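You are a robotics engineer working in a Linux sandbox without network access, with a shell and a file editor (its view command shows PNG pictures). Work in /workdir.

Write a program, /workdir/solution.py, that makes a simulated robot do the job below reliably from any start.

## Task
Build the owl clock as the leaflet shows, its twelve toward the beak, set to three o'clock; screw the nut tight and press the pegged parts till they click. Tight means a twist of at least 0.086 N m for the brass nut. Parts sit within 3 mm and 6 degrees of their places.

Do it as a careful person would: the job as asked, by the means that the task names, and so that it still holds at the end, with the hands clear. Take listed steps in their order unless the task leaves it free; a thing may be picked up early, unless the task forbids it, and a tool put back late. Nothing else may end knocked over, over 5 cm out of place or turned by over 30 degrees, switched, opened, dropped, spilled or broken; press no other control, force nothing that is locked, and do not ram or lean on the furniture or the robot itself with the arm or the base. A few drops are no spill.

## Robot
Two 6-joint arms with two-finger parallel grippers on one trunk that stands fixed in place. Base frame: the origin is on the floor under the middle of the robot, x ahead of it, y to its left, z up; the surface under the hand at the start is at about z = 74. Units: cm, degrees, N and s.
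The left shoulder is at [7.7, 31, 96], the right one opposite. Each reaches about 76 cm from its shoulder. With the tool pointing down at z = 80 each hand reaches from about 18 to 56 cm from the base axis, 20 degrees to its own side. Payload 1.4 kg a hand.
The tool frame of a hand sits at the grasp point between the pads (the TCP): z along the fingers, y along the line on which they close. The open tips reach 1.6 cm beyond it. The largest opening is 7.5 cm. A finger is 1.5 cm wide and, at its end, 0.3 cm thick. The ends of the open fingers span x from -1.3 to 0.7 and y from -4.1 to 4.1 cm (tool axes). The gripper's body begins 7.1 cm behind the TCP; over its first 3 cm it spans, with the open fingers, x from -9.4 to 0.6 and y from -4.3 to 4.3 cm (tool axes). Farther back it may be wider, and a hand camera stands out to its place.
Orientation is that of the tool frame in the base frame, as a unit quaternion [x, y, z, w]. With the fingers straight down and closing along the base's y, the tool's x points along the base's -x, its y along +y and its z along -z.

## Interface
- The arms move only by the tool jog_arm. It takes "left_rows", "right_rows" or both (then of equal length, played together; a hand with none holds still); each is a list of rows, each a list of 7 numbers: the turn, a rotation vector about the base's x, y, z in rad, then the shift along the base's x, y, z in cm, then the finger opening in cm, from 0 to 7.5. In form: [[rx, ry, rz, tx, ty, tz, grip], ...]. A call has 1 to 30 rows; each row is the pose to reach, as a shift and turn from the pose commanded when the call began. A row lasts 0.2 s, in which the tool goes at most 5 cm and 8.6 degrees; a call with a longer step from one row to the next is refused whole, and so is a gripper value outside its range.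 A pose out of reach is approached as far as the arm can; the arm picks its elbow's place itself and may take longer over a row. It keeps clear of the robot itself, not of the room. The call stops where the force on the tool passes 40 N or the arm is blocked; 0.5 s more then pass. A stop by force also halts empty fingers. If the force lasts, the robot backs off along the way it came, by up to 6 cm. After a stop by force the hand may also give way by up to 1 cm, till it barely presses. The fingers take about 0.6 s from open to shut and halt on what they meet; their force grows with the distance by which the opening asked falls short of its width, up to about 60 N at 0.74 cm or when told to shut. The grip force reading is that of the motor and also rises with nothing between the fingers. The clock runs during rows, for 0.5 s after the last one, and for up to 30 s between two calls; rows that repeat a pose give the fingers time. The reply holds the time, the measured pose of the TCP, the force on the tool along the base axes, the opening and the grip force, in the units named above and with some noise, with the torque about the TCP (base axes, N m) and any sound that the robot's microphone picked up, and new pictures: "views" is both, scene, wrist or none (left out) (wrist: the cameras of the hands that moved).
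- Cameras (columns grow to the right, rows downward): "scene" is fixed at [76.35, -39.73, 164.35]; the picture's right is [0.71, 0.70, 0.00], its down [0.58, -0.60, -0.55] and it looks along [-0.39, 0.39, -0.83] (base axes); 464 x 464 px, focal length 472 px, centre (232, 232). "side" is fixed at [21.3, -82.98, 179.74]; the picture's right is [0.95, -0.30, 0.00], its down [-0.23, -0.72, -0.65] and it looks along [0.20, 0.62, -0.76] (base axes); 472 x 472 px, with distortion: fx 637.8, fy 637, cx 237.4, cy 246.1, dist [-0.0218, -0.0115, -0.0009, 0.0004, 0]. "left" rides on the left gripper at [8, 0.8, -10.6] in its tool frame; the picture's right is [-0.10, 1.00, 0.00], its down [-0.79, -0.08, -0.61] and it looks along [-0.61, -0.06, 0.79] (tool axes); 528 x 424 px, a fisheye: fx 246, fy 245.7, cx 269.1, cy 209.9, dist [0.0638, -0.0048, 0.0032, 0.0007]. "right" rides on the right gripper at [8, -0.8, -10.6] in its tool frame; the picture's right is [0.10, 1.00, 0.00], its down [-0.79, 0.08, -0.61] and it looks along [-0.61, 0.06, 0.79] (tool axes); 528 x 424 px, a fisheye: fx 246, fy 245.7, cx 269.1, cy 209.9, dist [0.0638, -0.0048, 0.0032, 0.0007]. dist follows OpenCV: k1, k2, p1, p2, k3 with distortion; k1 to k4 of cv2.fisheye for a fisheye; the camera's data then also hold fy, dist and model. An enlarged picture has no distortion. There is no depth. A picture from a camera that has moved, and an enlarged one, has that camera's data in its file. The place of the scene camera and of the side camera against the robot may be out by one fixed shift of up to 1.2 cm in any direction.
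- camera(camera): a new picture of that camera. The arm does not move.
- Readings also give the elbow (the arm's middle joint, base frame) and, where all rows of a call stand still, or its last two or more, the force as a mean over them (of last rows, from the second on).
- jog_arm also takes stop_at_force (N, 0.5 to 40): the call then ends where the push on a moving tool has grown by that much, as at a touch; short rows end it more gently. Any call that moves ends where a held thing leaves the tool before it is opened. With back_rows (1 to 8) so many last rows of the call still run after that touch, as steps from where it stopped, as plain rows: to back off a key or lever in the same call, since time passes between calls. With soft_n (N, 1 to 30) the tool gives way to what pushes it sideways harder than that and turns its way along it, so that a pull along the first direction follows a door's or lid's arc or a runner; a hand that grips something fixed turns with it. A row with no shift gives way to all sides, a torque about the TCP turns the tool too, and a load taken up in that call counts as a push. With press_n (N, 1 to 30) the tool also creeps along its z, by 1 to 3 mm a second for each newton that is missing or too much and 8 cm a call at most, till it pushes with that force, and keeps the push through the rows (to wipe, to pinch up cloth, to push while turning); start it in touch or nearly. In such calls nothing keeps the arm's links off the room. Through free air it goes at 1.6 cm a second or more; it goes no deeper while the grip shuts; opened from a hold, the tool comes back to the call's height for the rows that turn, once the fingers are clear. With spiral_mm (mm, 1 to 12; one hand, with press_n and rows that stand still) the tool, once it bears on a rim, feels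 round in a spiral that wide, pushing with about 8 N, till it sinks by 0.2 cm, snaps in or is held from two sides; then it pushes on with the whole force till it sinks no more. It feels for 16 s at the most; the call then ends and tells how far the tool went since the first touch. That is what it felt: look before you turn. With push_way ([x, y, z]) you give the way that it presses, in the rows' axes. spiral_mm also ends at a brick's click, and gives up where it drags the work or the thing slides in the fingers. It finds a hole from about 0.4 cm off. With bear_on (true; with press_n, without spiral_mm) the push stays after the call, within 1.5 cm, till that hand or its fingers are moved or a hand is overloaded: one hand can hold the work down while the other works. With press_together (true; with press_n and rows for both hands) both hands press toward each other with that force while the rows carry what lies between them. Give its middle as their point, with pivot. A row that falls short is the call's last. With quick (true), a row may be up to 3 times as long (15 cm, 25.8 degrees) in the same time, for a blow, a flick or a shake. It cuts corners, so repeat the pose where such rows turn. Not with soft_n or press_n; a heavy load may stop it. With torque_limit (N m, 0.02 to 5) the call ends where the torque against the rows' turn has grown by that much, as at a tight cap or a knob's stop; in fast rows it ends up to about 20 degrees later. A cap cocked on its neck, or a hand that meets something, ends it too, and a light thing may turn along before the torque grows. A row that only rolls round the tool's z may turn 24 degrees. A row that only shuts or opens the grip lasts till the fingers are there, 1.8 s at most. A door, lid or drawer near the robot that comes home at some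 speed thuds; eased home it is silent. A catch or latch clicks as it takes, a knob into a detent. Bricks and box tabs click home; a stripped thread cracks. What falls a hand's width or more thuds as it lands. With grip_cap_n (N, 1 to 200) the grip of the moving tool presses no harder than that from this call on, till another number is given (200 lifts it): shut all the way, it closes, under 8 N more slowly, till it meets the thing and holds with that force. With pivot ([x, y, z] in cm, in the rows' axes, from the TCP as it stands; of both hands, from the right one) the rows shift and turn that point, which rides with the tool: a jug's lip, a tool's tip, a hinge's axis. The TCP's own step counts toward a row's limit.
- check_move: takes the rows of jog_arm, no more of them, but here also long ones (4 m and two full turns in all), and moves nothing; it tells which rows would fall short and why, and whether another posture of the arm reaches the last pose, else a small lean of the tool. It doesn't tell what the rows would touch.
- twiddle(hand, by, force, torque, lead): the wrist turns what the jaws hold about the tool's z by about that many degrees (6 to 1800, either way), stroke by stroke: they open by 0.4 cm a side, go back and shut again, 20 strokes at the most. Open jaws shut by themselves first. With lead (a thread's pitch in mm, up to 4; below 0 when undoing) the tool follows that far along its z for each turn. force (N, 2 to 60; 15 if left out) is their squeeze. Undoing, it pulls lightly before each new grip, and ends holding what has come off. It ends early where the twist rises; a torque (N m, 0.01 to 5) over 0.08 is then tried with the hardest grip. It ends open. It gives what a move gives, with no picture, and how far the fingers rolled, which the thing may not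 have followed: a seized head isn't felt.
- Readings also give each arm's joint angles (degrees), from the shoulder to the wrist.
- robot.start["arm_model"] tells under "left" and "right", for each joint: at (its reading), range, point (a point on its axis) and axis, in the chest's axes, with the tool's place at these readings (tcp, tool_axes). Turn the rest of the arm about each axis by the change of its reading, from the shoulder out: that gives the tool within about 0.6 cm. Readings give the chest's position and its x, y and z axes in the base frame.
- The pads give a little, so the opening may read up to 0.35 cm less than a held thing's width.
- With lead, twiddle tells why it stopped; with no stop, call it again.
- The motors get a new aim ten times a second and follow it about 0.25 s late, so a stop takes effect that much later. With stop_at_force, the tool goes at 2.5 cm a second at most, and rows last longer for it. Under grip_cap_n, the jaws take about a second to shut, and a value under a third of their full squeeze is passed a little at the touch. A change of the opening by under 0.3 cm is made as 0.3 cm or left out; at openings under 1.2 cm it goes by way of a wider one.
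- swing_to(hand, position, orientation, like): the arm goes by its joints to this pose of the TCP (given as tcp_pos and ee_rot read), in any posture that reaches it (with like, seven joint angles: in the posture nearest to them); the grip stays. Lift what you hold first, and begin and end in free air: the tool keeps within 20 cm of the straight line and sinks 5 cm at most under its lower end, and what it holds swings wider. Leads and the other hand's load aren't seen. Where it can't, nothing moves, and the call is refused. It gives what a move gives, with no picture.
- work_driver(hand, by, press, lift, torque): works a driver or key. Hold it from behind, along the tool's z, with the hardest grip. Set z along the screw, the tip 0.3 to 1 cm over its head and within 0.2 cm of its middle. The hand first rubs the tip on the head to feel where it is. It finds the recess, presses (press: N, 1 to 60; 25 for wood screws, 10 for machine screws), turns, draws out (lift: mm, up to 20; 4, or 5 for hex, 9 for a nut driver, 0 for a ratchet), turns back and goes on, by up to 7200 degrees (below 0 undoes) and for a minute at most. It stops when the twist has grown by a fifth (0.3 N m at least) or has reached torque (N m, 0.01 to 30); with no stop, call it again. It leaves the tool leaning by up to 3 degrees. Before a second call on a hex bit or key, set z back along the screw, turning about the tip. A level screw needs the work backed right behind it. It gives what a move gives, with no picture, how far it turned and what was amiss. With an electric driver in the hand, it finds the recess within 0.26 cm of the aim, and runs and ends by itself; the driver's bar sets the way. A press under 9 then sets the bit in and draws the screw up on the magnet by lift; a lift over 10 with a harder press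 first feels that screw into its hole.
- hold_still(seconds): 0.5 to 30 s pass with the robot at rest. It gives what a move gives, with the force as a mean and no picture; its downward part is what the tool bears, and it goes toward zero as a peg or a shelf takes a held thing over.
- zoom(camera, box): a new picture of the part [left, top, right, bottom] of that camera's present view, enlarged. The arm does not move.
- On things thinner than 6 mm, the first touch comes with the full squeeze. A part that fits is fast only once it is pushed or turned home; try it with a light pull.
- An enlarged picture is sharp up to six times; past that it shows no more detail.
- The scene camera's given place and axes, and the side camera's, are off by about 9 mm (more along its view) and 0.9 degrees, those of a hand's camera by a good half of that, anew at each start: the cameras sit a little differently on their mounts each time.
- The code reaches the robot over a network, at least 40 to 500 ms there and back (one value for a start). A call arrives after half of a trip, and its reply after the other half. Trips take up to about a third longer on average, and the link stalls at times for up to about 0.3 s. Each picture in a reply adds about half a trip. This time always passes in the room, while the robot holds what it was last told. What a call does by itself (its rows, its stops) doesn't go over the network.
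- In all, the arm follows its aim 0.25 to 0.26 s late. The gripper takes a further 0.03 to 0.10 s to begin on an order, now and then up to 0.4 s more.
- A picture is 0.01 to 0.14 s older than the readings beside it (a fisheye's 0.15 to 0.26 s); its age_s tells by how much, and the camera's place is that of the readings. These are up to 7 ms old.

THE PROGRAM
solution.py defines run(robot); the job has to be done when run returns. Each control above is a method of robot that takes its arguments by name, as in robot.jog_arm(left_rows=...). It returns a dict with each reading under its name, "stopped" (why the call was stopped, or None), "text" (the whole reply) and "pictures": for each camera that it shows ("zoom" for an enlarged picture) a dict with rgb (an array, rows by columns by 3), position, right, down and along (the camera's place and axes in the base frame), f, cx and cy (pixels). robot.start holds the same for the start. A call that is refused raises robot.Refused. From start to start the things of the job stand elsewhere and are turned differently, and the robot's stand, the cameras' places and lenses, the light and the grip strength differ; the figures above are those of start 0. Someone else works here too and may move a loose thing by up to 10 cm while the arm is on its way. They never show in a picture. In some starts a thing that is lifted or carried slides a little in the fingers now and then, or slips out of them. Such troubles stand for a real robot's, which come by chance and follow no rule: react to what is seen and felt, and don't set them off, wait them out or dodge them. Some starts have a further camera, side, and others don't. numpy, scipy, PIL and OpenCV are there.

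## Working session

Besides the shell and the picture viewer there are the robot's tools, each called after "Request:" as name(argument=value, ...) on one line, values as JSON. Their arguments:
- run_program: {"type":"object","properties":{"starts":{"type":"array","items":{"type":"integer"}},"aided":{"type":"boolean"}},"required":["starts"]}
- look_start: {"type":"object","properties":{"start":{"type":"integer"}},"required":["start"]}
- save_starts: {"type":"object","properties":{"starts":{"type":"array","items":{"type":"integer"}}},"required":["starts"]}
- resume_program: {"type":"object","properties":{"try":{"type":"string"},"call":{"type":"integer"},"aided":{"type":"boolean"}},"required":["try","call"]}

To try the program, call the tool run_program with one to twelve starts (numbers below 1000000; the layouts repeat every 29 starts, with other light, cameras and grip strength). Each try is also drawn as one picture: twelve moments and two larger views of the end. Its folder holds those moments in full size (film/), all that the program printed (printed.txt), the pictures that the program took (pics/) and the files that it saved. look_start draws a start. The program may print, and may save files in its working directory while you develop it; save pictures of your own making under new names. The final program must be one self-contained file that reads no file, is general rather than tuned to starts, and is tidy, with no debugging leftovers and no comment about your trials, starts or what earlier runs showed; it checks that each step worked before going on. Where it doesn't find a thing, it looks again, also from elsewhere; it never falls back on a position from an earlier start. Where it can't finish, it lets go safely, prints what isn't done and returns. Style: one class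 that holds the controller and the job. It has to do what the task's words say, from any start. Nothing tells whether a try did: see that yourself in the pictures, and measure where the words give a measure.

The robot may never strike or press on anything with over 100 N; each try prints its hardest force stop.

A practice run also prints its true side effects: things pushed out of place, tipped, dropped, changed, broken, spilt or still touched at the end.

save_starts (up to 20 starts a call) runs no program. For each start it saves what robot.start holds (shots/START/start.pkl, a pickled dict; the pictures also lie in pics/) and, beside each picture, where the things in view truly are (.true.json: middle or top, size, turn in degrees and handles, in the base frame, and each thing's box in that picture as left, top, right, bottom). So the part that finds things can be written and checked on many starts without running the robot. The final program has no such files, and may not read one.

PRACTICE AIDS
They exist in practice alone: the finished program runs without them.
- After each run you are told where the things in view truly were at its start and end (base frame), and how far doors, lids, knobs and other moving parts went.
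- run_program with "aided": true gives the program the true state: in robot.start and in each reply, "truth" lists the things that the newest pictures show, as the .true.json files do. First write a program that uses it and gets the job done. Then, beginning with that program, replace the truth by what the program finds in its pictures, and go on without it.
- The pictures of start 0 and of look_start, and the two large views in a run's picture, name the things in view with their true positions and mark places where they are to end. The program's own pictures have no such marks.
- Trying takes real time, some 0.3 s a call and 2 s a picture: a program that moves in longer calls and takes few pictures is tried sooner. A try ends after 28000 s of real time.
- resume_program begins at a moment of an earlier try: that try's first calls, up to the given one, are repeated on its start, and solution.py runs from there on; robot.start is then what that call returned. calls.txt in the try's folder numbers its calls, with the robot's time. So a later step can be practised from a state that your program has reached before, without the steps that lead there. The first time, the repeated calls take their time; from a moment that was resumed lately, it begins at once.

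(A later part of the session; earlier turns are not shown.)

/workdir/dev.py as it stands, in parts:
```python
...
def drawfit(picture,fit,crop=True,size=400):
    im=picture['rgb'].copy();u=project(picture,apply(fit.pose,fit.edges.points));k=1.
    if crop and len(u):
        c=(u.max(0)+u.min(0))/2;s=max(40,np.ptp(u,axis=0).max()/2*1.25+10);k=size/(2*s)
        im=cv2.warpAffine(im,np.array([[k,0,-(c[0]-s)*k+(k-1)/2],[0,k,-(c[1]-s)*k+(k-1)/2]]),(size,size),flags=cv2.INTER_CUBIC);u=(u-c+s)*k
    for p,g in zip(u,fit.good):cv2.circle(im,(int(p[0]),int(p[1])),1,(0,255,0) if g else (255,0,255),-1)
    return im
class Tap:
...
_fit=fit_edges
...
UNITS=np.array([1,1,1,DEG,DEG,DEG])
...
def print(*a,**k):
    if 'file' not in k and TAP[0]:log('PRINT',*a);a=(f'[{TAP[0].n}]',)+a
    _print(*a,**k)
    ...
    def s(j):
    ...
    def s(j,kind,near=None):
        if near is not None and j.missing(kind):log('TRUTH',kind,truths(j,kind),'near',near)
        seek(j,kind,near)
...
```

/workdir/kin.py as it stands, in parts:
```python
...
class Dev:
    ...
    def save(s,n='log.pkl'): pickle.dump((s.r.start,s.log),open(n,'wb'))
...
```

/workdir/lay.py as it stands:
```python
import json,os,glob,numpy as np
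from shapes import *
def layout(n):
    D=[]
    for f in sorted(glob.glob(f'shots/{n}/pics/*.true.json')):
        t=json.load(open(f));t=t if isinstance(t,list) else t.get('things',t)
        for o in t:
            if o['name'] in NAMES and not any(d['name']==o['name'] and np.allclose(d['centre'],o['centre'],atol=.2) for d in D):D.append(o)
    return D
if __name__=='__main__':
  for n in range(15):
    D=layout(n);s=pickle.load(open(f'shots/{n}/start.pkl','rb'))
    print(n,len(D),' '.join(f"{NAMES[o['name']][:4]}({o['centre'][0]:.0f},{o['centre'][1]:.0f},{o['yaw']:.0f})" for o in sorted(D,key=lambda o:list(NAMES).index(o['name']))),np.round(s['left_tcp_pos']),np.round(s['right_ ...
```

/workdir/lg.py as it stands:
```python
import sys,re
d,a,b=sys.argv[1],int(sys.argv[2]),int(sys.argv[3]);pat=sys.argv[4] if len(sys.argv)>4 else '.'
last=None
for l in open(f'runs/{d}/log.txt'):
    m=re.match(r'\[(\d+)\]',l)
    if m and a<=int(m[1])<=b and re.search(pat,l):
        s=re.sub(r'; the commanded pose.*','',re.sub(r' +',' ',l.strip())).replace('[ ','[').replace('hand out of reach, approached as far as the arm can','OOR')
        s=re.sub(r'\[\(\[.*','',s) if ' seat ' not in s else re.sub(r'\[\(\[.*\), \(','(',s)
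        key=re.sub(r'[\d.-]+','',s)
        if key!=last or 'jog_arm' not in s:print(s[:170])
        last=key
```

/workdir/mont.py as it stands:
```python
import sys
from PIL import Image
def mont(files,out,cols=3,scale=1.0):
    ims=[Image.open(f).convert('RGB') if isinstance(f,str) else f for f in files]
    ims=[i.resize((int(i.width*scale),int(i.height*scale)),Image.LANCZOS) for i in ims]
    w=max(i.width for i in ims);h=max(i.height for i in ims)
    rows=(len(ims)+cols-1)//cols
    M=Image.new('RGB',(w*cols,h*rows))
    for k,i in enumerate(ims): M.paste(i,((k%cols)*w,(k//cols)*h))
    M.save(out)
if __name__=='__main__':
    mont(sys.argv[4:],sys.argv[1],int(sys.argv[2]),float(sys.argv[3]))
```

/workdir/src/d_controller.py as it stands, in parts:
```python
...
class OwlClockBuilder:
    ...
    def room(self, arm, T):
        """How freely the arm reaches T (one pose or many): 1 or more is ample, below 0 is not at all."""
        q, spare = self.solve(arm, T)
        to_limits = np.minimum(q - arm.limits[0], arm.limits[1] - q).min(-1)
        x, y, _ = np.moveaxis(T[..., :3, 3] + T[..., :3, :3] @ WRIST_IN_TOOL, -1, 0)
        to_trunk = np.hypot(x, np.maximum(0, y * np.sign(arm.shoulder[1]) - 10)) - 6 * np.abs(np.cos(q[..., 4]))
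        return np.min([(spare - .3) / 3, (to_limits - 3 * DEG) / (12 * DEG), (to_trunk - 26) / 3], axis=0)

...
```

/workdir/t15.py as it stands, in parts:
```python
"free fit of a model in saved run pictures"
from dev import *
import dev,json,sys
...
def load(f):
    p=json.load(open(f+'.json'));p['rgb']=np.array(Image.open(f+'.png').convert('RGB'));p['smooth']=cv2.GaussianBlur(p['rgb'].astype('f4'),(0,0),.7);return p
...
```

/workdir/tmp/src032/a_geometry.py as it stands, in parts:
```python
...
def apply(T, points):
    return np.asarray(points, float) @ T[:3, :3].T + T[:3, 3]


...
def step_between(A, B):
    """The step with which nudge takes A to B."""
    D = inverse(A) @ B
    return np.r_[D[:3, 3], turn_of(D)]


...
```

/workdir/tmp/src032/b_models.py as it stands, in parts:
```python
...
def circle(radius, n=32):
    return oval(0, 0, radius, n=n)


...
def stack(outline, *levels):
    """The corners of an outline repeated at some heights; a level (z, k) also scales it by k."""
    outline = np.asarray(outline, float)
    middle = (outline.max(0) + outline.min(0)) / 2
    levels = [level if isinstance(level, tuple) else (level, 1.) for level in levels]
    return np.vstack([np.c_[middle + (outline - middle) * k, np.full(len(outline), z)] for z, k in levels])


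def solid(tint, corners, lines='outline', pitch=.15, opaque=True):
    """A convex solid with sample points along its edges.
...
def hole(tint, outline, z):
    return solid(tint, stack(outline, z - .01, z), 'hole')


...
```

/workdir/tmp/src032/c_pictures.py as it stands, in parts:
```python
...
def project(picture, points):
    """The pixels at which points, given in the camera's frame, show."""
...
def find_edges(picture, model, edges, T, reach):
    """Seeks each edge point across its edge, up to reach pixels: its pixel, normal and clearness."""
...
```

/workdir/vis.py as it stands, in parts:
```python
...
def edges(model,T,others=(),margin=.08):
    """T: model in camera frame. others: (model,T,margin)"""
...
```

```bash
cd /workdir
python lg.py 034_start41 140 170 | cut -c1-200; echo; python lg.py 034_start43 735 800 | cut -c1-200
```

```text
[147] dragged right 0.0 [69.52 -34.02 74. -0. -0. -145.39] [54.74 -33.18 73.94 0.66 -0.49 -145.99] [5.3 -1.5 -0.2]
[150] plan wing right 8.0 0.09 [55.16 -33.7 -144.95] False
[157] gripping at [-0.19 -0.02 0.1 -0.13 -0.1 0.11]
[158] gap 3.47 3.53
[161] lifted [-0. -0.2 0.07 -0.01 -0.01 -0.46] [-0. -0.2 0.05 0.3 -0.28 -0.49] [(0.95, 128)]
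[162] jog_arm stopped in row 12 (right hand): the held thing left the tool
[162] PRINT Setback: the wing has left the fingers.
[166] blob [50.99 -21.44] 24.2 True wing 0.98 True [50.88 -21.68 73.98 -0.08 0.14 -119.48]
[166] plan wing left 0.0 inf [50.87 -21.68 -119.48] False
[166] PRINT Giving up: the wing is out of reach. Not done: wing, foot, foot, beak, eye, eye, pupil, pupil, movement, face, nut, hour, minute, cap.
[168] PRINT END {'wing': [[1.2, 0.0]], 'foot': [], 'beak': [], 'eye': [], 'pupil': [], 'movement': [], 'face': [], 'nut': [], 'hour': [], 'minute': [], 'cap': []}

[739] seat nut 0.94 [0. 0.02 0.03 -0.29 -0.06 -0. ] 0.07 [([-0.03, -0.05, 3.3, -139.0], 0)]
[741] retake 3.28 [0.14 -0.17 0.1 0.11 0.02 0.11] 
[743] turned 0.07 -50.52 0.06 0 
[744] turned 0.07 -15.0 0.1 0 
[745] turned 0.06 -15.0 0.07 0 
[746] turned 0.06 -15.0 0.08 0 
[747] turned 0.05 -15.0 0.1 0 
[748] turned 0.05 -15.0 0.06 0 
[749] turned 0.05 -15.0 0.06 0 
[750] turned 0.04 -15.0 0.09 0 
[751] turned 0.04 -15.0 0.06 0 
[752] turned 0.03 -15.0 0.06 0 
[753] turned 0.03 -15.0 0.1 0 
[754] turned 0.03 -15.0 0.28 1 
[755] turned 0.02 -5.0 0.32 2 
[760] seat face 0.94 [-0.05 0.04 0.01 -0.01 -0.13 -0.14] 0.06 [([0.07, 0.05, 2.8, 1.0], 0)]
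[760] DONE 11 nut 
[760] CHECKPOINT step11
[760] plan hour left 8.0 1.59 [34.93 45.94 -17.28] False
[768] gripping at [0.09 -0.17 0.09 0.1 0.11 -0.02]
[769] gap 1.44 1.57
[772] lifted [0.01 0.12 0.08 0.03 -0.21 0.51] [0.01 0.15 0.06 0.39 -0.26 0.53] [(0.13, 14)]
[782] dip hour 0 2 [-0.09 0.02] 0 0.56
[783] slid [0.13 -0.14 -0.78]
[784] slid [0.11 -0.16 -0.77]
[786] push 5 [2.7 -0.7 10.7] 80.56
[787] push 9 [1.1 0.1 13.4] 80.54
[788] push 13 [1. 0.4 17. ] 80.52
[789] push 17 [1.9 -0.6 22. ] 80.47
[792] on peg? hour (0.89, 154) 0.14 1.47 0.3
[796] seat hour 0.55 [0.09 -0. 0.16 -0.16 -0.28 1.08] 0.83 [([-0.01, -0.15, 4.2, -89.0], 14)]
```

```bash
cd /workdir && for s in 35 30 32 33 36 38 43; do echo "== $s $(grep -E '\] dip ' runs/034_start$s/log.txt | awk '{print $3}' | uniq -c | awk '{printf "%s:%s ",$2,$1}')"; done; python lg.py 034_start35 390 402 | cut -c1-170; python lg.py 034_start30 355 367 | cut -c1-170;python lg.py 034_start36 372 383 | cut -c1-170;python lg.py 034_start38 300 310 | cut -c1-170
```

```text
== 35 wing:2 foot:2 beak:2 eye:8 pupil:16 movement:2 face:1 nut:1 hour:1 minute:1 cap:10 
== 30 wing:2 foot:2 beak:1 eye:6 pupil:3 movement:1 face:1 nut:1 hour:1 minute:1 cap:10 
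== 32 wing:2 foot:2 beak:1 eye:2 pupil:4 movement:1 face:1 nut:1 hour:1 minute:2 cap:1 
== 33 wing:2 foot:3 beak:1 eye:2 pupil:2 movement:1 face:1 nut:1 hour:1 minute:5 cap:6 
== 36 wing:2 foot:3 beak:1 eye:2 pupil:2 movement:1 face:1 nut:1 hour:1 minute:1 cap:8 
== 38 wing:2 foot:3 beak:1 eye:5 pupil:3 movement:1 face:1 nut:1 hour:1 minute:1 cap:6 
== 43 wing:2 foot:2 beak:1 eye:4 pupil:2 movement:9 face:1 nut:1 hour:1 minute:2 cap:1 
[391] dip eye 1 1 [-0.08 0.08] 0 0.07
[397] dip eye 2 1 [-0.12 -0.05] 0 0.07
[400] PRINT Setback: the eye has slid in the fingers.
[355] dip eye 0 1 [-0.04 0.03] 0 0.06
[362] dip eye 1 2 [0.01 0. ] 0 0.16
[364] board sought None [-1.85 2.2 0. 0. 0. 0.13]
[364] surprise board 4093.58 0.7 195 [-2.42 1.51 -0. 0.01 0.06 0.35]
[365] PRINT Setback: the eye has slid in the fingers.
[374] gripping at [-0.01 -0.04 0.15 0.32 0.01 0. ]
[375] gap 4.87 5.2
[378] lifted [0.01 -0.01 0.26 -0.33 -0.26 0.08] [0.01 -0.03 0.24 -1.68 0.35 0.08] [(0.78, 95)]
[381] PRINT Setback: the eye has slid in the fingers.
[301] gripping at [-0.11 0.09 0.13 -0.13 0.05 -0.01]
[302] gap 5.07 5.2
[305] lifted [-0.19 -0.01 0.12 -0.06 -0.06 0.01] [-0.2 -0.01 0.18 0. -1.03 0.01] [(0.48, 65)]
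[308] PRINT Setback: the eye has slid in the fingers.
```

```bash
cd /workdir && python lg.py 034_start30 325 400 | cut -c1-170; awk -F'[][]' '($2>=342 && $2<=366)' runs/034_start30/notes.txt | cut -c1-200; ls runs/034_start30/fits | awk -F_ '$1>=342 && $1<=366' | grep jpg | tr '\n' ' '
```

```text
[326] lifted [0.36 0.09 0.03 0.07 0.02 -0.1 ] [0.37 0.1 0.03 -0.65 -0.03 -0.1 ] [(1.0, 145)]
[333] plan eye left 24.0 3.61 [47.88 -5.99 0.18] False
[342] gripping at [0.04 -0.06 0.03 -0.02 -0.09 -0.11]
[343] gap 5.04 5.2
[346] lifted [-0.13 0.13 0.09 0.12 0.02 -0.11] [-0.15 0.15 0.15 -0.74 -0.77 -0.11] [(0.52, 68)]
[355] dip eye 0 1 [-0.04 0.03] 0 0.06
[362] dip eye 1 2 [0.01 0. ] 0 0.16
[364] board sought None [-1.85 2.2 0. 0. 0. 0.13]
[364] surprise board 4093.58 0.7 195 [-2.42 1.51 -0. 0.01 0.06 0.35]
[365] PRINT Setback: the eye has slid in the fingers.
[372] plan eye right 0.0 6.94 [32.3 -23.37 0.03] [36. -14. 0.]
[380] gripping at [-0.08 0.03 0.07 0.13 -0.31 0.16]
[381] gap 5.07 5.2
[384] lifted [-0.02 0.01 0.15 -0.01 0.03 0.13] [0.01 0.01 0.12 0.15 -0.73 0.13] [(0.59, 70)]
[391] plan eye left 24.0 3.77 [36.01 -13.85 0.02] False
[398] gripping at [0.05 -0.23 0.07 0.12 0.36 0.08]
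[399] gap 4.89 5.2
[342] down [0.06 0.02 0.04]
[349] mark board (1.0, 32) [-0.02 -0.02  0.02  0.04  0.01 -0.04] [48.4  11.73 -1.47  0.    0.    0.  ] [0. 0. 0.]
[349] look [(0.55, 70), (0.53, 69), (1.0, 32)] [ 0.03 -0.03  0.02  0.02  0.09  0.  ]
[350] approach [-0.06 -0.16 -0.04  0.12  0.04  0.09] [ 0.01 -0.06]
[352] mark board (0.0, 0) [0. 0. 0. 0. 0. 0.] [48.4  11.73 -1.47  0.    0.    0.  ] [0. 0. 0.]
[352] look [(0.56, 71), (0.53, 69), (0.0, 0)] [ 0.03 -0.03  0.04 -1.21 -1.3   0.  ]
[353] approach [ 0.03 -0.19  0.2  -0.2   0.02  0.08] [-0.01  0.03]
[356] approach [-0.08 -0.17  0.2  -0.04  0.1  -0.03] [ 0.02 -0.12]
[358] mark board (0.93, 13) [-0.02 -0.01  0.01  0.05 -0.01 -0.05] [48.4  11.73 -1.47  0.    0.    0.  ] [0. 0. 0.]
[358] look [(0.56, 71), (0.55, 70), (0.93, 13)] [ 0.03 -0.04  0.04 -0.13  0.14  0.  ]
[359] approach [-0.08  0.27 -0.15 -0.01  0.07  0.05] [-0.08 -0.08]
[360] approach [-0.03  0.09 -0.36  0.28 -0.13 -0.15] [-0.02  0.  ]
[363] approach [ 0.11 -0.07  0.13  0.    0.09 -0.11] [0.06 0.06]
[365] mark board (0.97, 37) [-0.06 -0.03  0.03 -0.02 -0.02 -0.15] [49.66 14.26 -1.46  0.    0.    0.  ] [0. 0. 0.]
0344_eye.jpg 0346_eye.jpg 0348_board.jpg 0349_board.jpg 0349_eye.jpg 0351_board.jpg 0352_board.jpg 0352_eye.jpg 0357_board.jpg 0358_board.jpg 0358_eye.jpg 0364_board.jpg 0365_board.jpg 0365_eye.jpg 
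```

```bash
cd /workdir && python mont.py tmp/m.png 4 1 runs/034_start30/fits/034[5-9]_eye.jpg runs/034_start30/fits/035*_eye.jpg runs/034_start30/fits/036[0-5]_eye.jpg runs/034_start36/fits/0378_eye.jpg runs/034_start36/fits/0381_eye.jpg runs/034_start38/fits/0305_eye.jpg runs/034_start38/fits/0308_eye.jpg runs/034_start35/fits/0400_eye.jpg; ls runs/034_start30/fits/034[5-9]_eye.jpg runs/034_start30/fits/035*_eye.jpg runs/034_start30/fits/036[0-5]_eye.jpg
```

```text
runs/034_start30/fits/0346_eye.jpg
runs/034_start30/fits/0349_eye.jpg
runs/034_start30/fits/0352_eye.jpg
runs/034_start30/fits/0358_eye.jpg
runs/034_start30/fits/0365_eye.jpg
```

View /workdir/tmp/m.png

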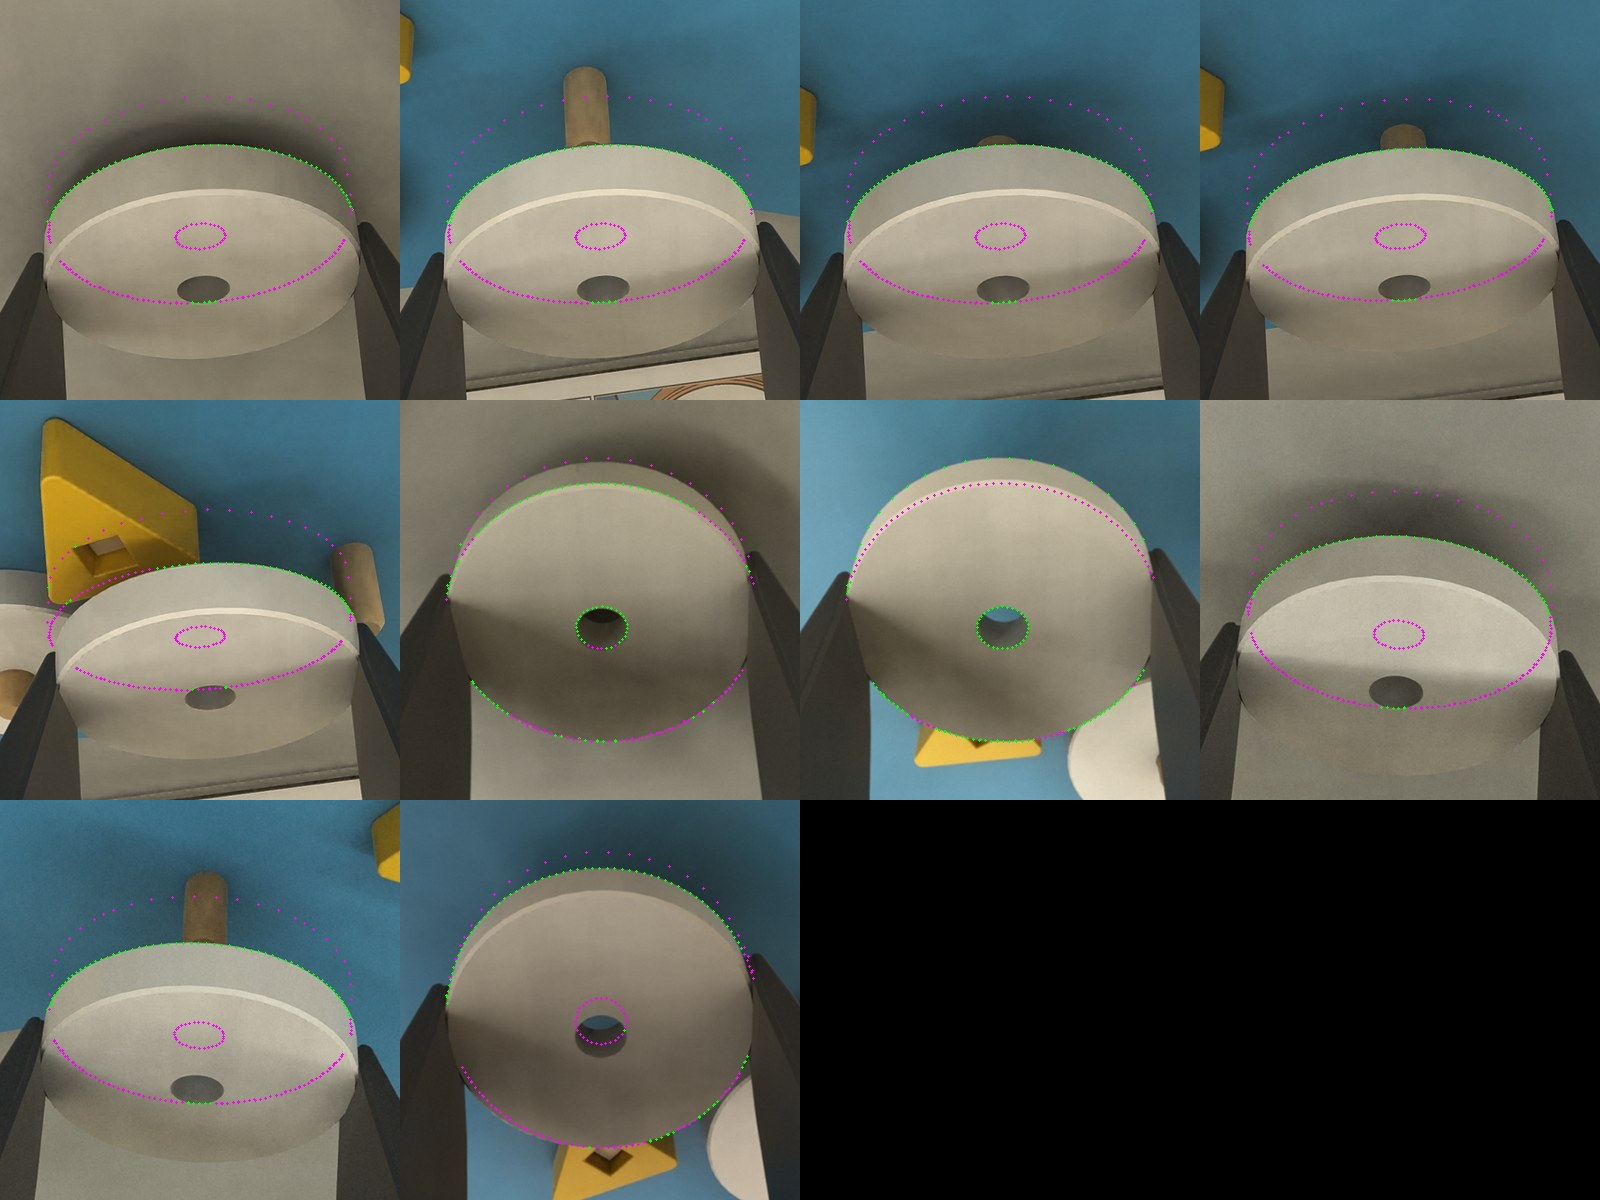

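```bash
cd /workdir && cat t15.py | head -30; cat > t18.py <<'E'
from dev import *
import sys
ims=[]
for f in sys.argv[1:]:
    p,kind,a,k=pickle.load(open('runs/'+f+'.pkl','rb'));p['smooth']=cv2.GaussianBlur(p['rgb'].astype('f4'),(0,0),.7)
    guess,spread,screens=a[:3];M=MODELS[kind]
    fit=max((_fit(p,M,guess,np.diag([.06,.06,.06,.03,.03,1e-3])**2,screens,None,r) for r in (NEAR[2:],NEAR)),key=lambda f:f.score)
    print(f,round(fit.score,2),fit.count,fit.step/UNITS,[(int(fit.good[fit.edges.body==b].sum()),int((fit.edges.body==b).sum())) for b in range(len(M))])
    ims.append(drawfit(p,fit))
while len(ims)%4:ims.append(ims[0]*0)
Image.fromarray(np.vstack([np.hstack(ims[i:i+4]) for i in range(0,len(ims),4)])).save('tmp/m.png')
E
sed -i 's/^from dev import \*/from dev import *\nfrom dev import _fit/' t18.py; python t18.py 034_start30/fits/0346_eye 034_start30/fits/0358_eye 034_start30/fits/0365_eye 034_start36/fits/0378_eye 034_start36/fits/0381_eye 034_start38/fits/0305_eye 034_start38/fits/0308_eye 034_start35/fits/0400_eye 2>&1 | tail -12
```

```text
"free fit of a model in saved run pictures"
from dev import *
import dev,json,sys
from mont import mont
def load(f):
    p=json.load(open(f+'.json'));p['rgb']=np.array(Image.open(f+'.png').convert('RGB'));p['smooth']=cv2.GaussianBlur(p['rgb'].astype('f4'),(0,0),.7);return p
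OLD=[solid('white', stack(circle(2.6, 48), 0, .9), 'top', .2), hole('white', circle(.426, 16), .9)]
if __name__=='__main__':
  ims=[]
  # picture, pixel of the hole, width in px
  for n,u,v,w in (('339',200,288,260),('348',202,293,256),('353',202,243,262),('375',199,240,130),('377',186,276,143),('380',202,254,240)):
    p=load(f'runs/031_start30/pics/{n}_zoom');u,v,w=u/.75,v/.75,w/.75;cam=OwlClockBuilder.camera_reading(p)
    ray=np.array([(u-p['cx'])/p['f'],(v-p['cy'])/p['f'],1]);c=ray*5.2*p['f']/w
    best=None
    for tx in (-25,-12,0,12,25):
      for ty in (-25,-12,0,12,25):
        G=pose(c,cam[:3,:3].T@pose(turn=(tx*DEG,ty*DEG,0))[:3,:3])@flat(z=-.9)
        f=dev._fit(p,MODELS['eye'],G,np.diag([.6,.6,.6,.15,.15,.001])**2,(),None,FAR)
        if best is None or f.count>best.count:best=f
    old=dev._fit(p,OLD,best.pose,np.diag([.3,.3,.05,.02,.02,.001])**2)
    print(n,round(best.score,2),best.count,len(best.good),six(cam@best.pose),'old',round(old.score,2),old.step/UNITS)
    ims.append(Image.fromarray(drawfit(p,best,size=500)))
  mont(ims,'tmp/m.png',3)
034_start30/fits/0346_eye 0.73 89 [-0.032  0.041  0.084 -1.115 -1.009  0.001] [(5, 48), (52, 122), (32, 32)]
034_start30/fits/0358_eye 0.55 65 [ 0.041 -0.05   0.037 -0.202  0.224  0.   ] [(13, 46), (20, 119), (32, 32)]
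034_start30/fits/0365_eye 0.6 68 [ 0.061 -0.061  0.167  0.227  0.72  -0.   ] [(2, 44), (34, 113), (32, 32)]
Traceback (most recent call last):
  File "/workdir/t18.py", line 6, in <module>
    p,kind,a,k=pickle.load(open('runs/'+f+'.pkl','rb'));p['smooth']=cv2.GaussianBlur(p['rgb'].astype('f4'),(0,0),.7)
                           ~~~~^^^^^^^^^^^^^^^^^^^^^^^
FileNotFoundError: [Errno 2] No such file or directory: 'runs/034_start36/fits/0378_eye.pkl'
```

```bash
cd /workdir && python t18.py 034_start30/fits/0346_eye 034_start30/fits/0358_eye 034_start30/fits/0365_eye 034_start36/fits/0381_eye 034_start38/fits/0305_eye 034_start38/fits/0308_eye 034_start35/fits/0400_eye 034_start35/fits/0393_eye 2>&1 | tail -12; ls runs/034_start35/fits/03[89]*eye.pkl
```

```text
034_start30/fits/0346_eye 0.73 89 [-0.032  0.041  0.084 -1.115 -1.009  0.001] [(5, 48), (52, 122), (32, 32)]
034_start30/fits/0358_eye 0.55 65 [ 0.041 -0.05   0.037 -0.202  0.224  0.   ] [(13, 46), (20, 119), (32, 32)]
034_start30/fits/0365_eye 0.6 68 [ 0.061 -0.061  0.167  0.227  0.72  -0.   ] [(2, 44), (34, 113), (32, 32)]
Traceback (most recent call last):
  File "/workdir/t18.py", line 6, in <module>
    p,kind,a,k=pickle.load(open('runs/'+f+'.pkl','rb'));p['smooth']=cv2.GaussianBlur(p['rgb'].astype('f4'),(0,0),.7)
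                           ~~~~^^^^^^^^^^^^^^^^^^^^^^^
FileNotFoundError: [Errno 2] No such file or directory: 'runs/034_start36/fits/0381_eye.pkl'
runs/034_start35/fits/0380_eye.pkl
runs/034_start35/fits/0394_eye.pkl
```

View /workdir/tmp/m.png

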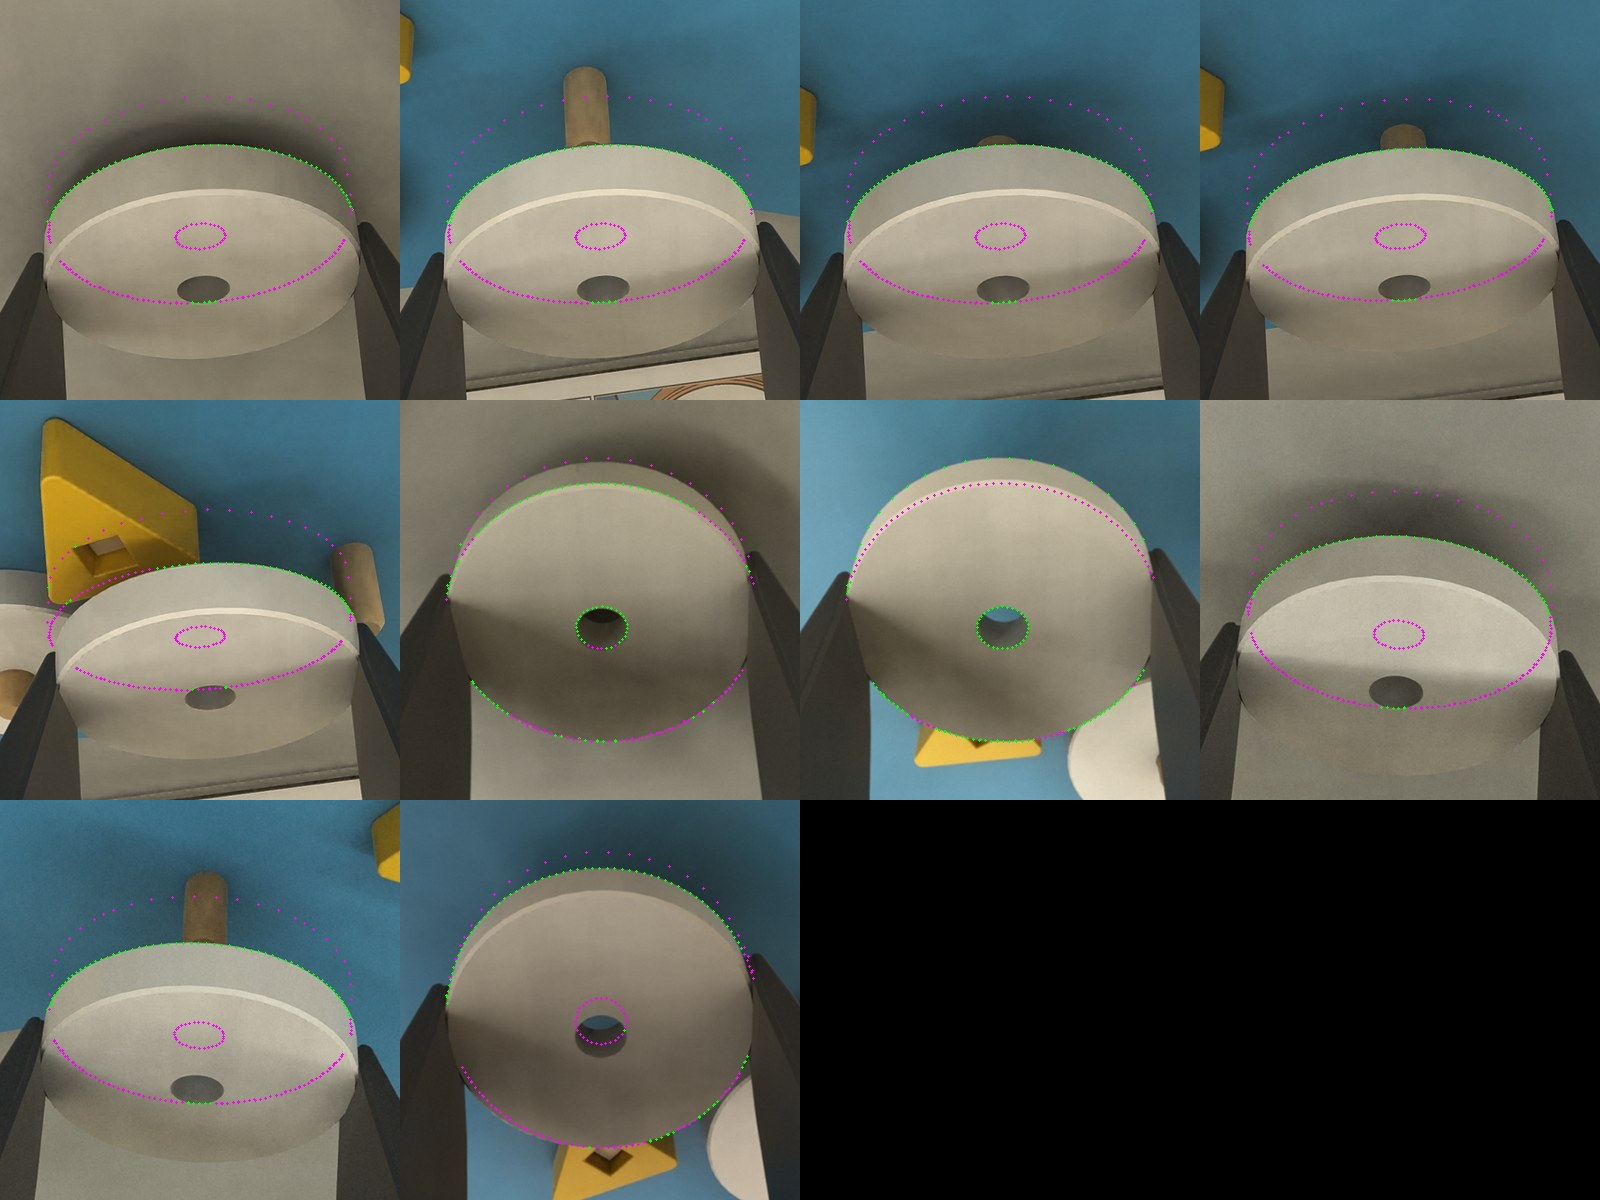

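```bash
cd /workdir && sed -i 's/ims.append(drawfit(p,fit))/ims.append(drawfit(p,fit,size=500))/; s/%4/%3/; s/i:i+4/i:i+3/; s/len(ims),4)/len(ims),3)/' t18.py && python t18.py 034_start30/fits/0346_eye 034_start30/fits/0358_eye 034_start38/fits/0305_eye 034_start38/fits/0308_eye 034_start35/fits/0400_eye 034_start35/fits/0394_eye 2>&1 | tail -12; python lg.py 034_start35 370 400 | cut -c1-170;  awk -F'[][]' '($2>=375 && $2<=400)' runs/034_start35/notes.txt | grep look | cut -c1-200
```

```text
034_start30/fits/0346_eye 0.73 89 [-0.032  0.041  0.084 -1.115 -1.009  0.001] [(5, 48), (52, 122), (32, 32)]
034_start30/fits/0358_eye 0.55 65 [ 0.041 -0.05   0.037 -0.202  0.224  0.   ] [(13, 46), (20, 119), (32, 32)]
034_start38/fits/0305_eye 0.76 94 [-0.038 -0.004  0.089  0.143 -1.329  0.   ] [(2, 48), (60, 123), (32, 32)]
034_start38/fits/0308_eye 0.46 55 [0.106 0.009 0.01  0.311 2.517 0.   ] [(15, 47), (8, 121), (32, 32)]
034_start35/fits/0400_eye 0.86 103 [ 0.069  0.04  -0.043  0.839 -0.887  0.   ] [(30, 44), (44, 119), (29, 32)]
034_start35/fits/0394_eye 0.93 109 [ 0.063  0.035 -0.048  0.602 -0.741 -0.   ] [(33, 44), (44, 119), (32, 32)]
[370] gap 5.07 5.2
[373] lifted [-0.02 0.01 0.18 -0.13 -0.03 0.01] [-0.02 -0. 0.18 0.04 0.09 0.01] [(0.59, 71)]
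[385] dip eye 0 3 [0.04 -0.06] 0 0.08
[391] dip eye 1 1 [-0.08 0.08] 0 0.07
[397] dip eye 2 1 [-0.12 -0.05] 0 0.07
[400] PRINT Setback: the eye has slid in the fingers.
[377] look [(0.9, 106), (0.89, 105), (0.0, 0)] [ 0.03  0.01 -0.01 -0.35  0.6   0.  ]
[380] look [(0.67, 87), (0.53, 64), (0.0, 0)] [ 0.03  0.02 -0.01 -0.13  0.4   0.  ]
[388] look [(0.87, 102), (0.92, 118), (0.0, 0)] [ 0.04  0.01 -0.02  0.4  -0.45  0.  ]
[394] look [(0.67, 84), (0.67, 85), (0.0, 0)] [ 0.04  0.02 -0.   -0.01  0.07 -0.  ]
```

View /workdir/tmp/m.png

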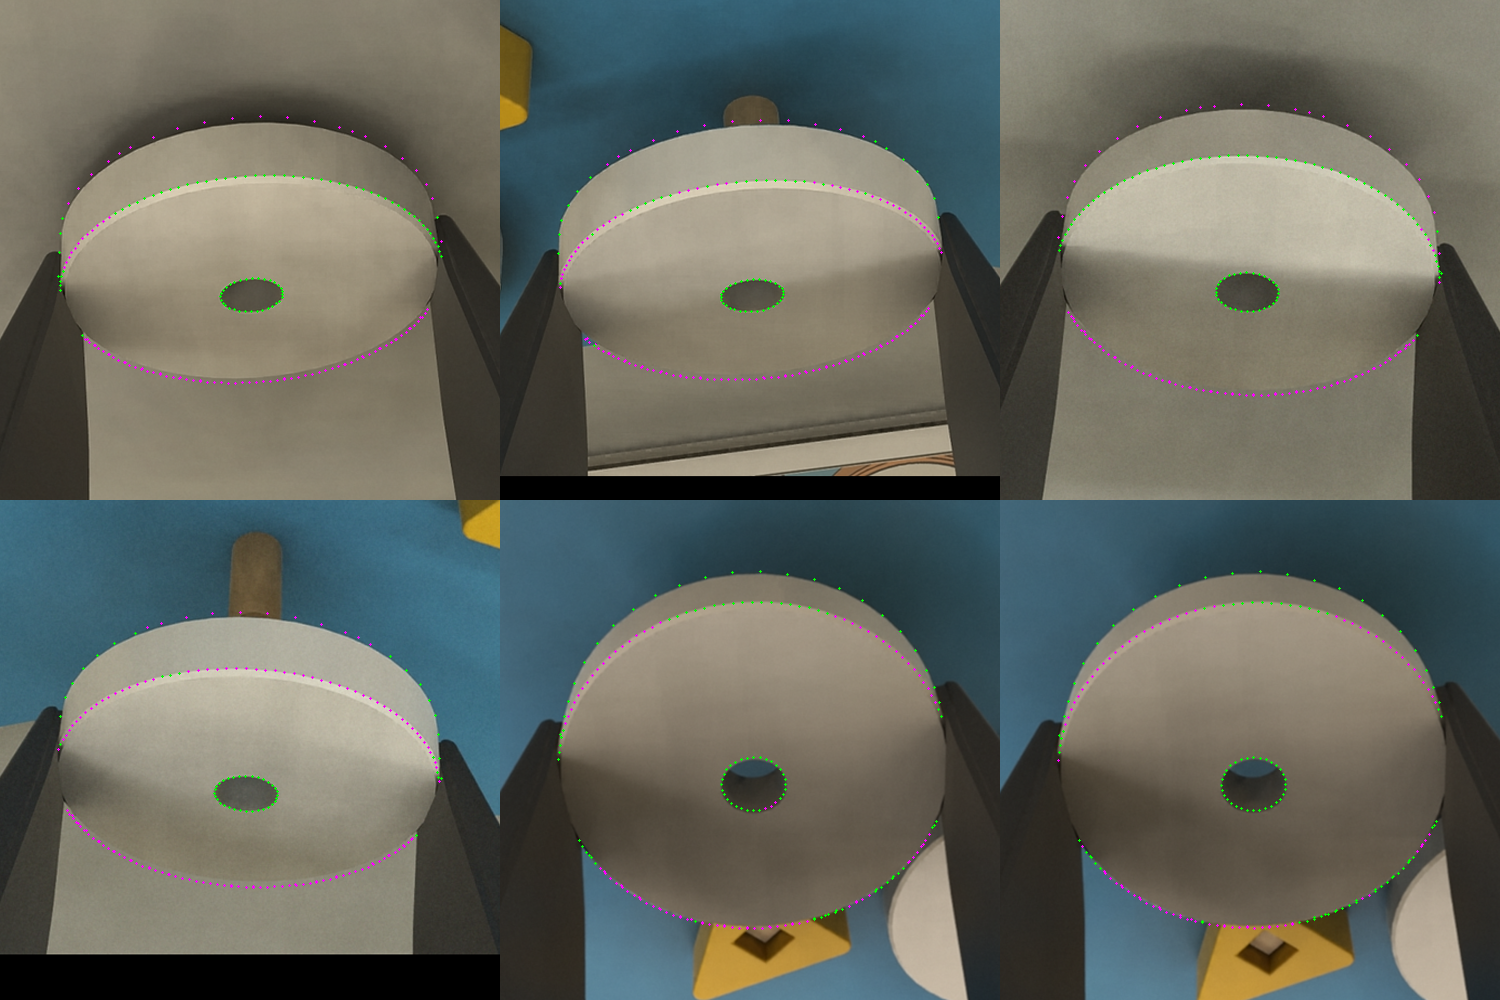

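```bash
cd /workdir && df -h . | tail -1; du -sh runs; ls runs/03[24]*/fits/*_eye.pkl | wc -l; cat > t19.py <<'E'
"eye model variants on saved pictures"
from dev import *
from dev import _fit
import glob
def eye(R,c,cb,rim=None,H=.9):
    M=[solid('any',stack(circle(R,48),(0,1-cb/R),cb,H-c,(H,1-c/R)),pitch=.2),hole('white',circle(.426,16),H)]
    if rim:M.append(hole(rim,circle(R+.005,48),H-c))
    return M
def data(kind='eye',pat='runs/034*/fits/*_%s.pkl',step=1):
    D=[]
    for f in sorted(glob.glob(pat%kind))[::step]:
        p,_,a,k=pickle.load(open(f,'rb'));p['smooth']=cv2.GaussianBlur(p['rgb'].astype('f4'),(0,0),.7)
        D.append((f,p,a))
    return D
def best(p,a,M,sp=(.08,.08,.08,.03,.03,1e-3)):
    return max((_fit(p,M,a[0],np.diag(sp)**2,a[2],None,r) for r in (NEAR[2:],NEAR)),key=lambda f:f.count)
if __name__=='__main__':
    D=[d for d in data() if np.linalg.norm(d[2][0][:3,3])<17 and d[1].get('model')!='fisheye'][::3];print(len(D))
    for R,c,cb in [(2.6,.06,.06),(2.6,.09,.09),(2.6,.12,.12),(2.6,.09,.0001),(2.58,.09,.09),(2.62,.09,.09),(2.6,.09,.15),(2.6,.15,.15)]:
        M=eye(R,c,cb,'dark');F=[best(p,a,M) for _,p,a in D]
        print(R,c,cb,[round(np.mean([f.good[f.edges.body==b].sum() for f in F]),1) for b in range(3)],np.median([f.step/UNITS for f in F],axis=0))
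E
python t19.py
```

```text
/dev/vda        252G  9.1G   73G  12% /
7.6G	runs
112
25
2.6 0.06 0.06 [np.float64(58.7), np.float64(30.0), np.float64(59.0)] [ 0.056 -0.003 -0.017  0.005  0.108  0.   ]
2.6 0.09 0.09 [np.float64(52.1), np.float64(29.8), np.float64(51.9)] [ 0.046 -0.003  0.001  0.208  0.133  0.   ]
2.6 0.12 0.12 [np.float64(54.8), np.float64(28.3), np.float64(31.5)] [ 0.042 -0.006  0.017 -0.105 -0.639  0.   ]
2.6 0.09 0.0001 [np.float64(60.1), np.float64(29.3), np.float64(57.4)] [ 0.077 -0.003 -0.028  0.109  0.16  -0.   ]
2.58 0.09 0.09 [np.float64(56.8), np.float64(29.8), np.float64(53.2)] [ 0.    -0.003  0.054  0.086  0.107  0.   ]
2.62 0.09 0.09 [np.float64(50.1), np.float64(29.2), np.float64(51.6)] [ 0.082 -0.003 -0.049  0.229  0.239  0.   ]
2.6 0.09 0.15 [np.float64(44.2), np.float64(30.0), np.float64(46.8)] [ 0.038 -0.001  0.     0.069  0.03   0.   ]
2.6 0.15 0.15 [np.float64(56.6), np.float64(29.0), np.float64(26.6)] [ 0.024 -0.003  0.043  0.058 -1.02   0.   ]
```

```bash
cd /workdir && python - <<'E'
from lay import layout
for t in layout(0):print(t['name'],t.get('size'),t.get('foot_top_z'))
E
cat > t20.py <<'E'
from t19 import *
from dev import _fit
from scipy.optimize import minimize
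D=[d for d in data(pat='runs/03[24]*/fits/*_%s.pkl') if np.linalg.norm(d[2][0][:3,3])<17 and d[1].get('model')!='fisheye'][::5];print(len(D))
def M_(x):
    ta,tb,ba,bb,h=x;R=2.6
    return [solid('any',stack(circle(R,48),(0,1-abs(ba)/R-1e-4),abs(bb)+1e-3,.9-tb,(.9,1-ta/R)),pitch=.2),hole('white',circle(h,16),.9),hole('dark',circle(R+.005,48),.9-tb)]
x0=np.array([.08,.08,.03,.03,.426]);P=[best(p,a,M_(x0)).pose for _,p,a in D]
def cost(x,show=False):
    M=M_(x);tot=0;n=0;S=[]
    for (f,p,a),T in zip(D,P):
        fit=_fit(p,M,T,np.diag([.2,.2,.2,.05,.05,1e-3])**2,a[2],None,(4,3))
        found,normal,clear=find_edges(p,M,fit.edges,fit.pose,3)
        miss=((project(p,apply(fit.pose,fit.edges.points))-found)*normal).sum(1)
        tot+=(clear*miss**2/(miss**2+1)).sum();n+=clear.sum();S.append(step_between(a[0],fit.pose)/UNITS)
    if show:print(np.median(S,axis=0))
    return tot/n
print(cost(x0,True))
r=minimize(cost,x0,method='Nelder-Mead',options=dict(maxfev=130,initial_simplex=np.vstack([x0,x0+np.diag([.03,.03,.04,.04,.01])])));print(r.x,r.fun);cost(r.x,True)
E
python t20.py
```

```text
owl board [23.6, 28.9, 2.9] [74.0, 76.9]
clock face [12.3, 12.3, 1.4] [74.0, 75.4]
eye disc [5.2, 4.9, 0.9] [74.0, 74.9]
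eye disc [5.2, 4.9, 0.9] [74.0, 74.9]
clock movement [5.2, 6.6, 5.2] [74.0, 79.2]
brass nut [2.4, 2.4, 0.8] [74.0, 74.8]
hour hand [4.3, 1.5, 0.8] [74.0, 74.8]
minute hand [1.5, 5.8, 0.8] [74.0, 74.8]
centre cap [1.3, 1.3, 1.1] [74.0, 75.1]
owl wing [3.6, 9.8, 0.9] [74.0, 74.9]
owl pupil [2.4, 2.4, 1.4] [74.0, 75.4]
owl foot [3.7, 2.9, 0.9] [74.0, 74.9]
owl wing [3.6, 9.8, 0.9] [74.0, 74.9]
owl pupil [2.4, 2.4, 1.4] [74.0, 75.4]
owl foot [3.7, 2.9, 0.9] [74.0, 74.9]
owl beak [2.8, 2.8, 1.2] [74.0, 75.2]
21
[ 0.084 -0.001 -0.014  0.015  0.174  0.001]
0.13560235005692203
[0.061 0.059 0.066 0.049 0.436] 0.0749564116922016
[ 0.078  0.    -0.02   0.028  0.001  0.001]
```

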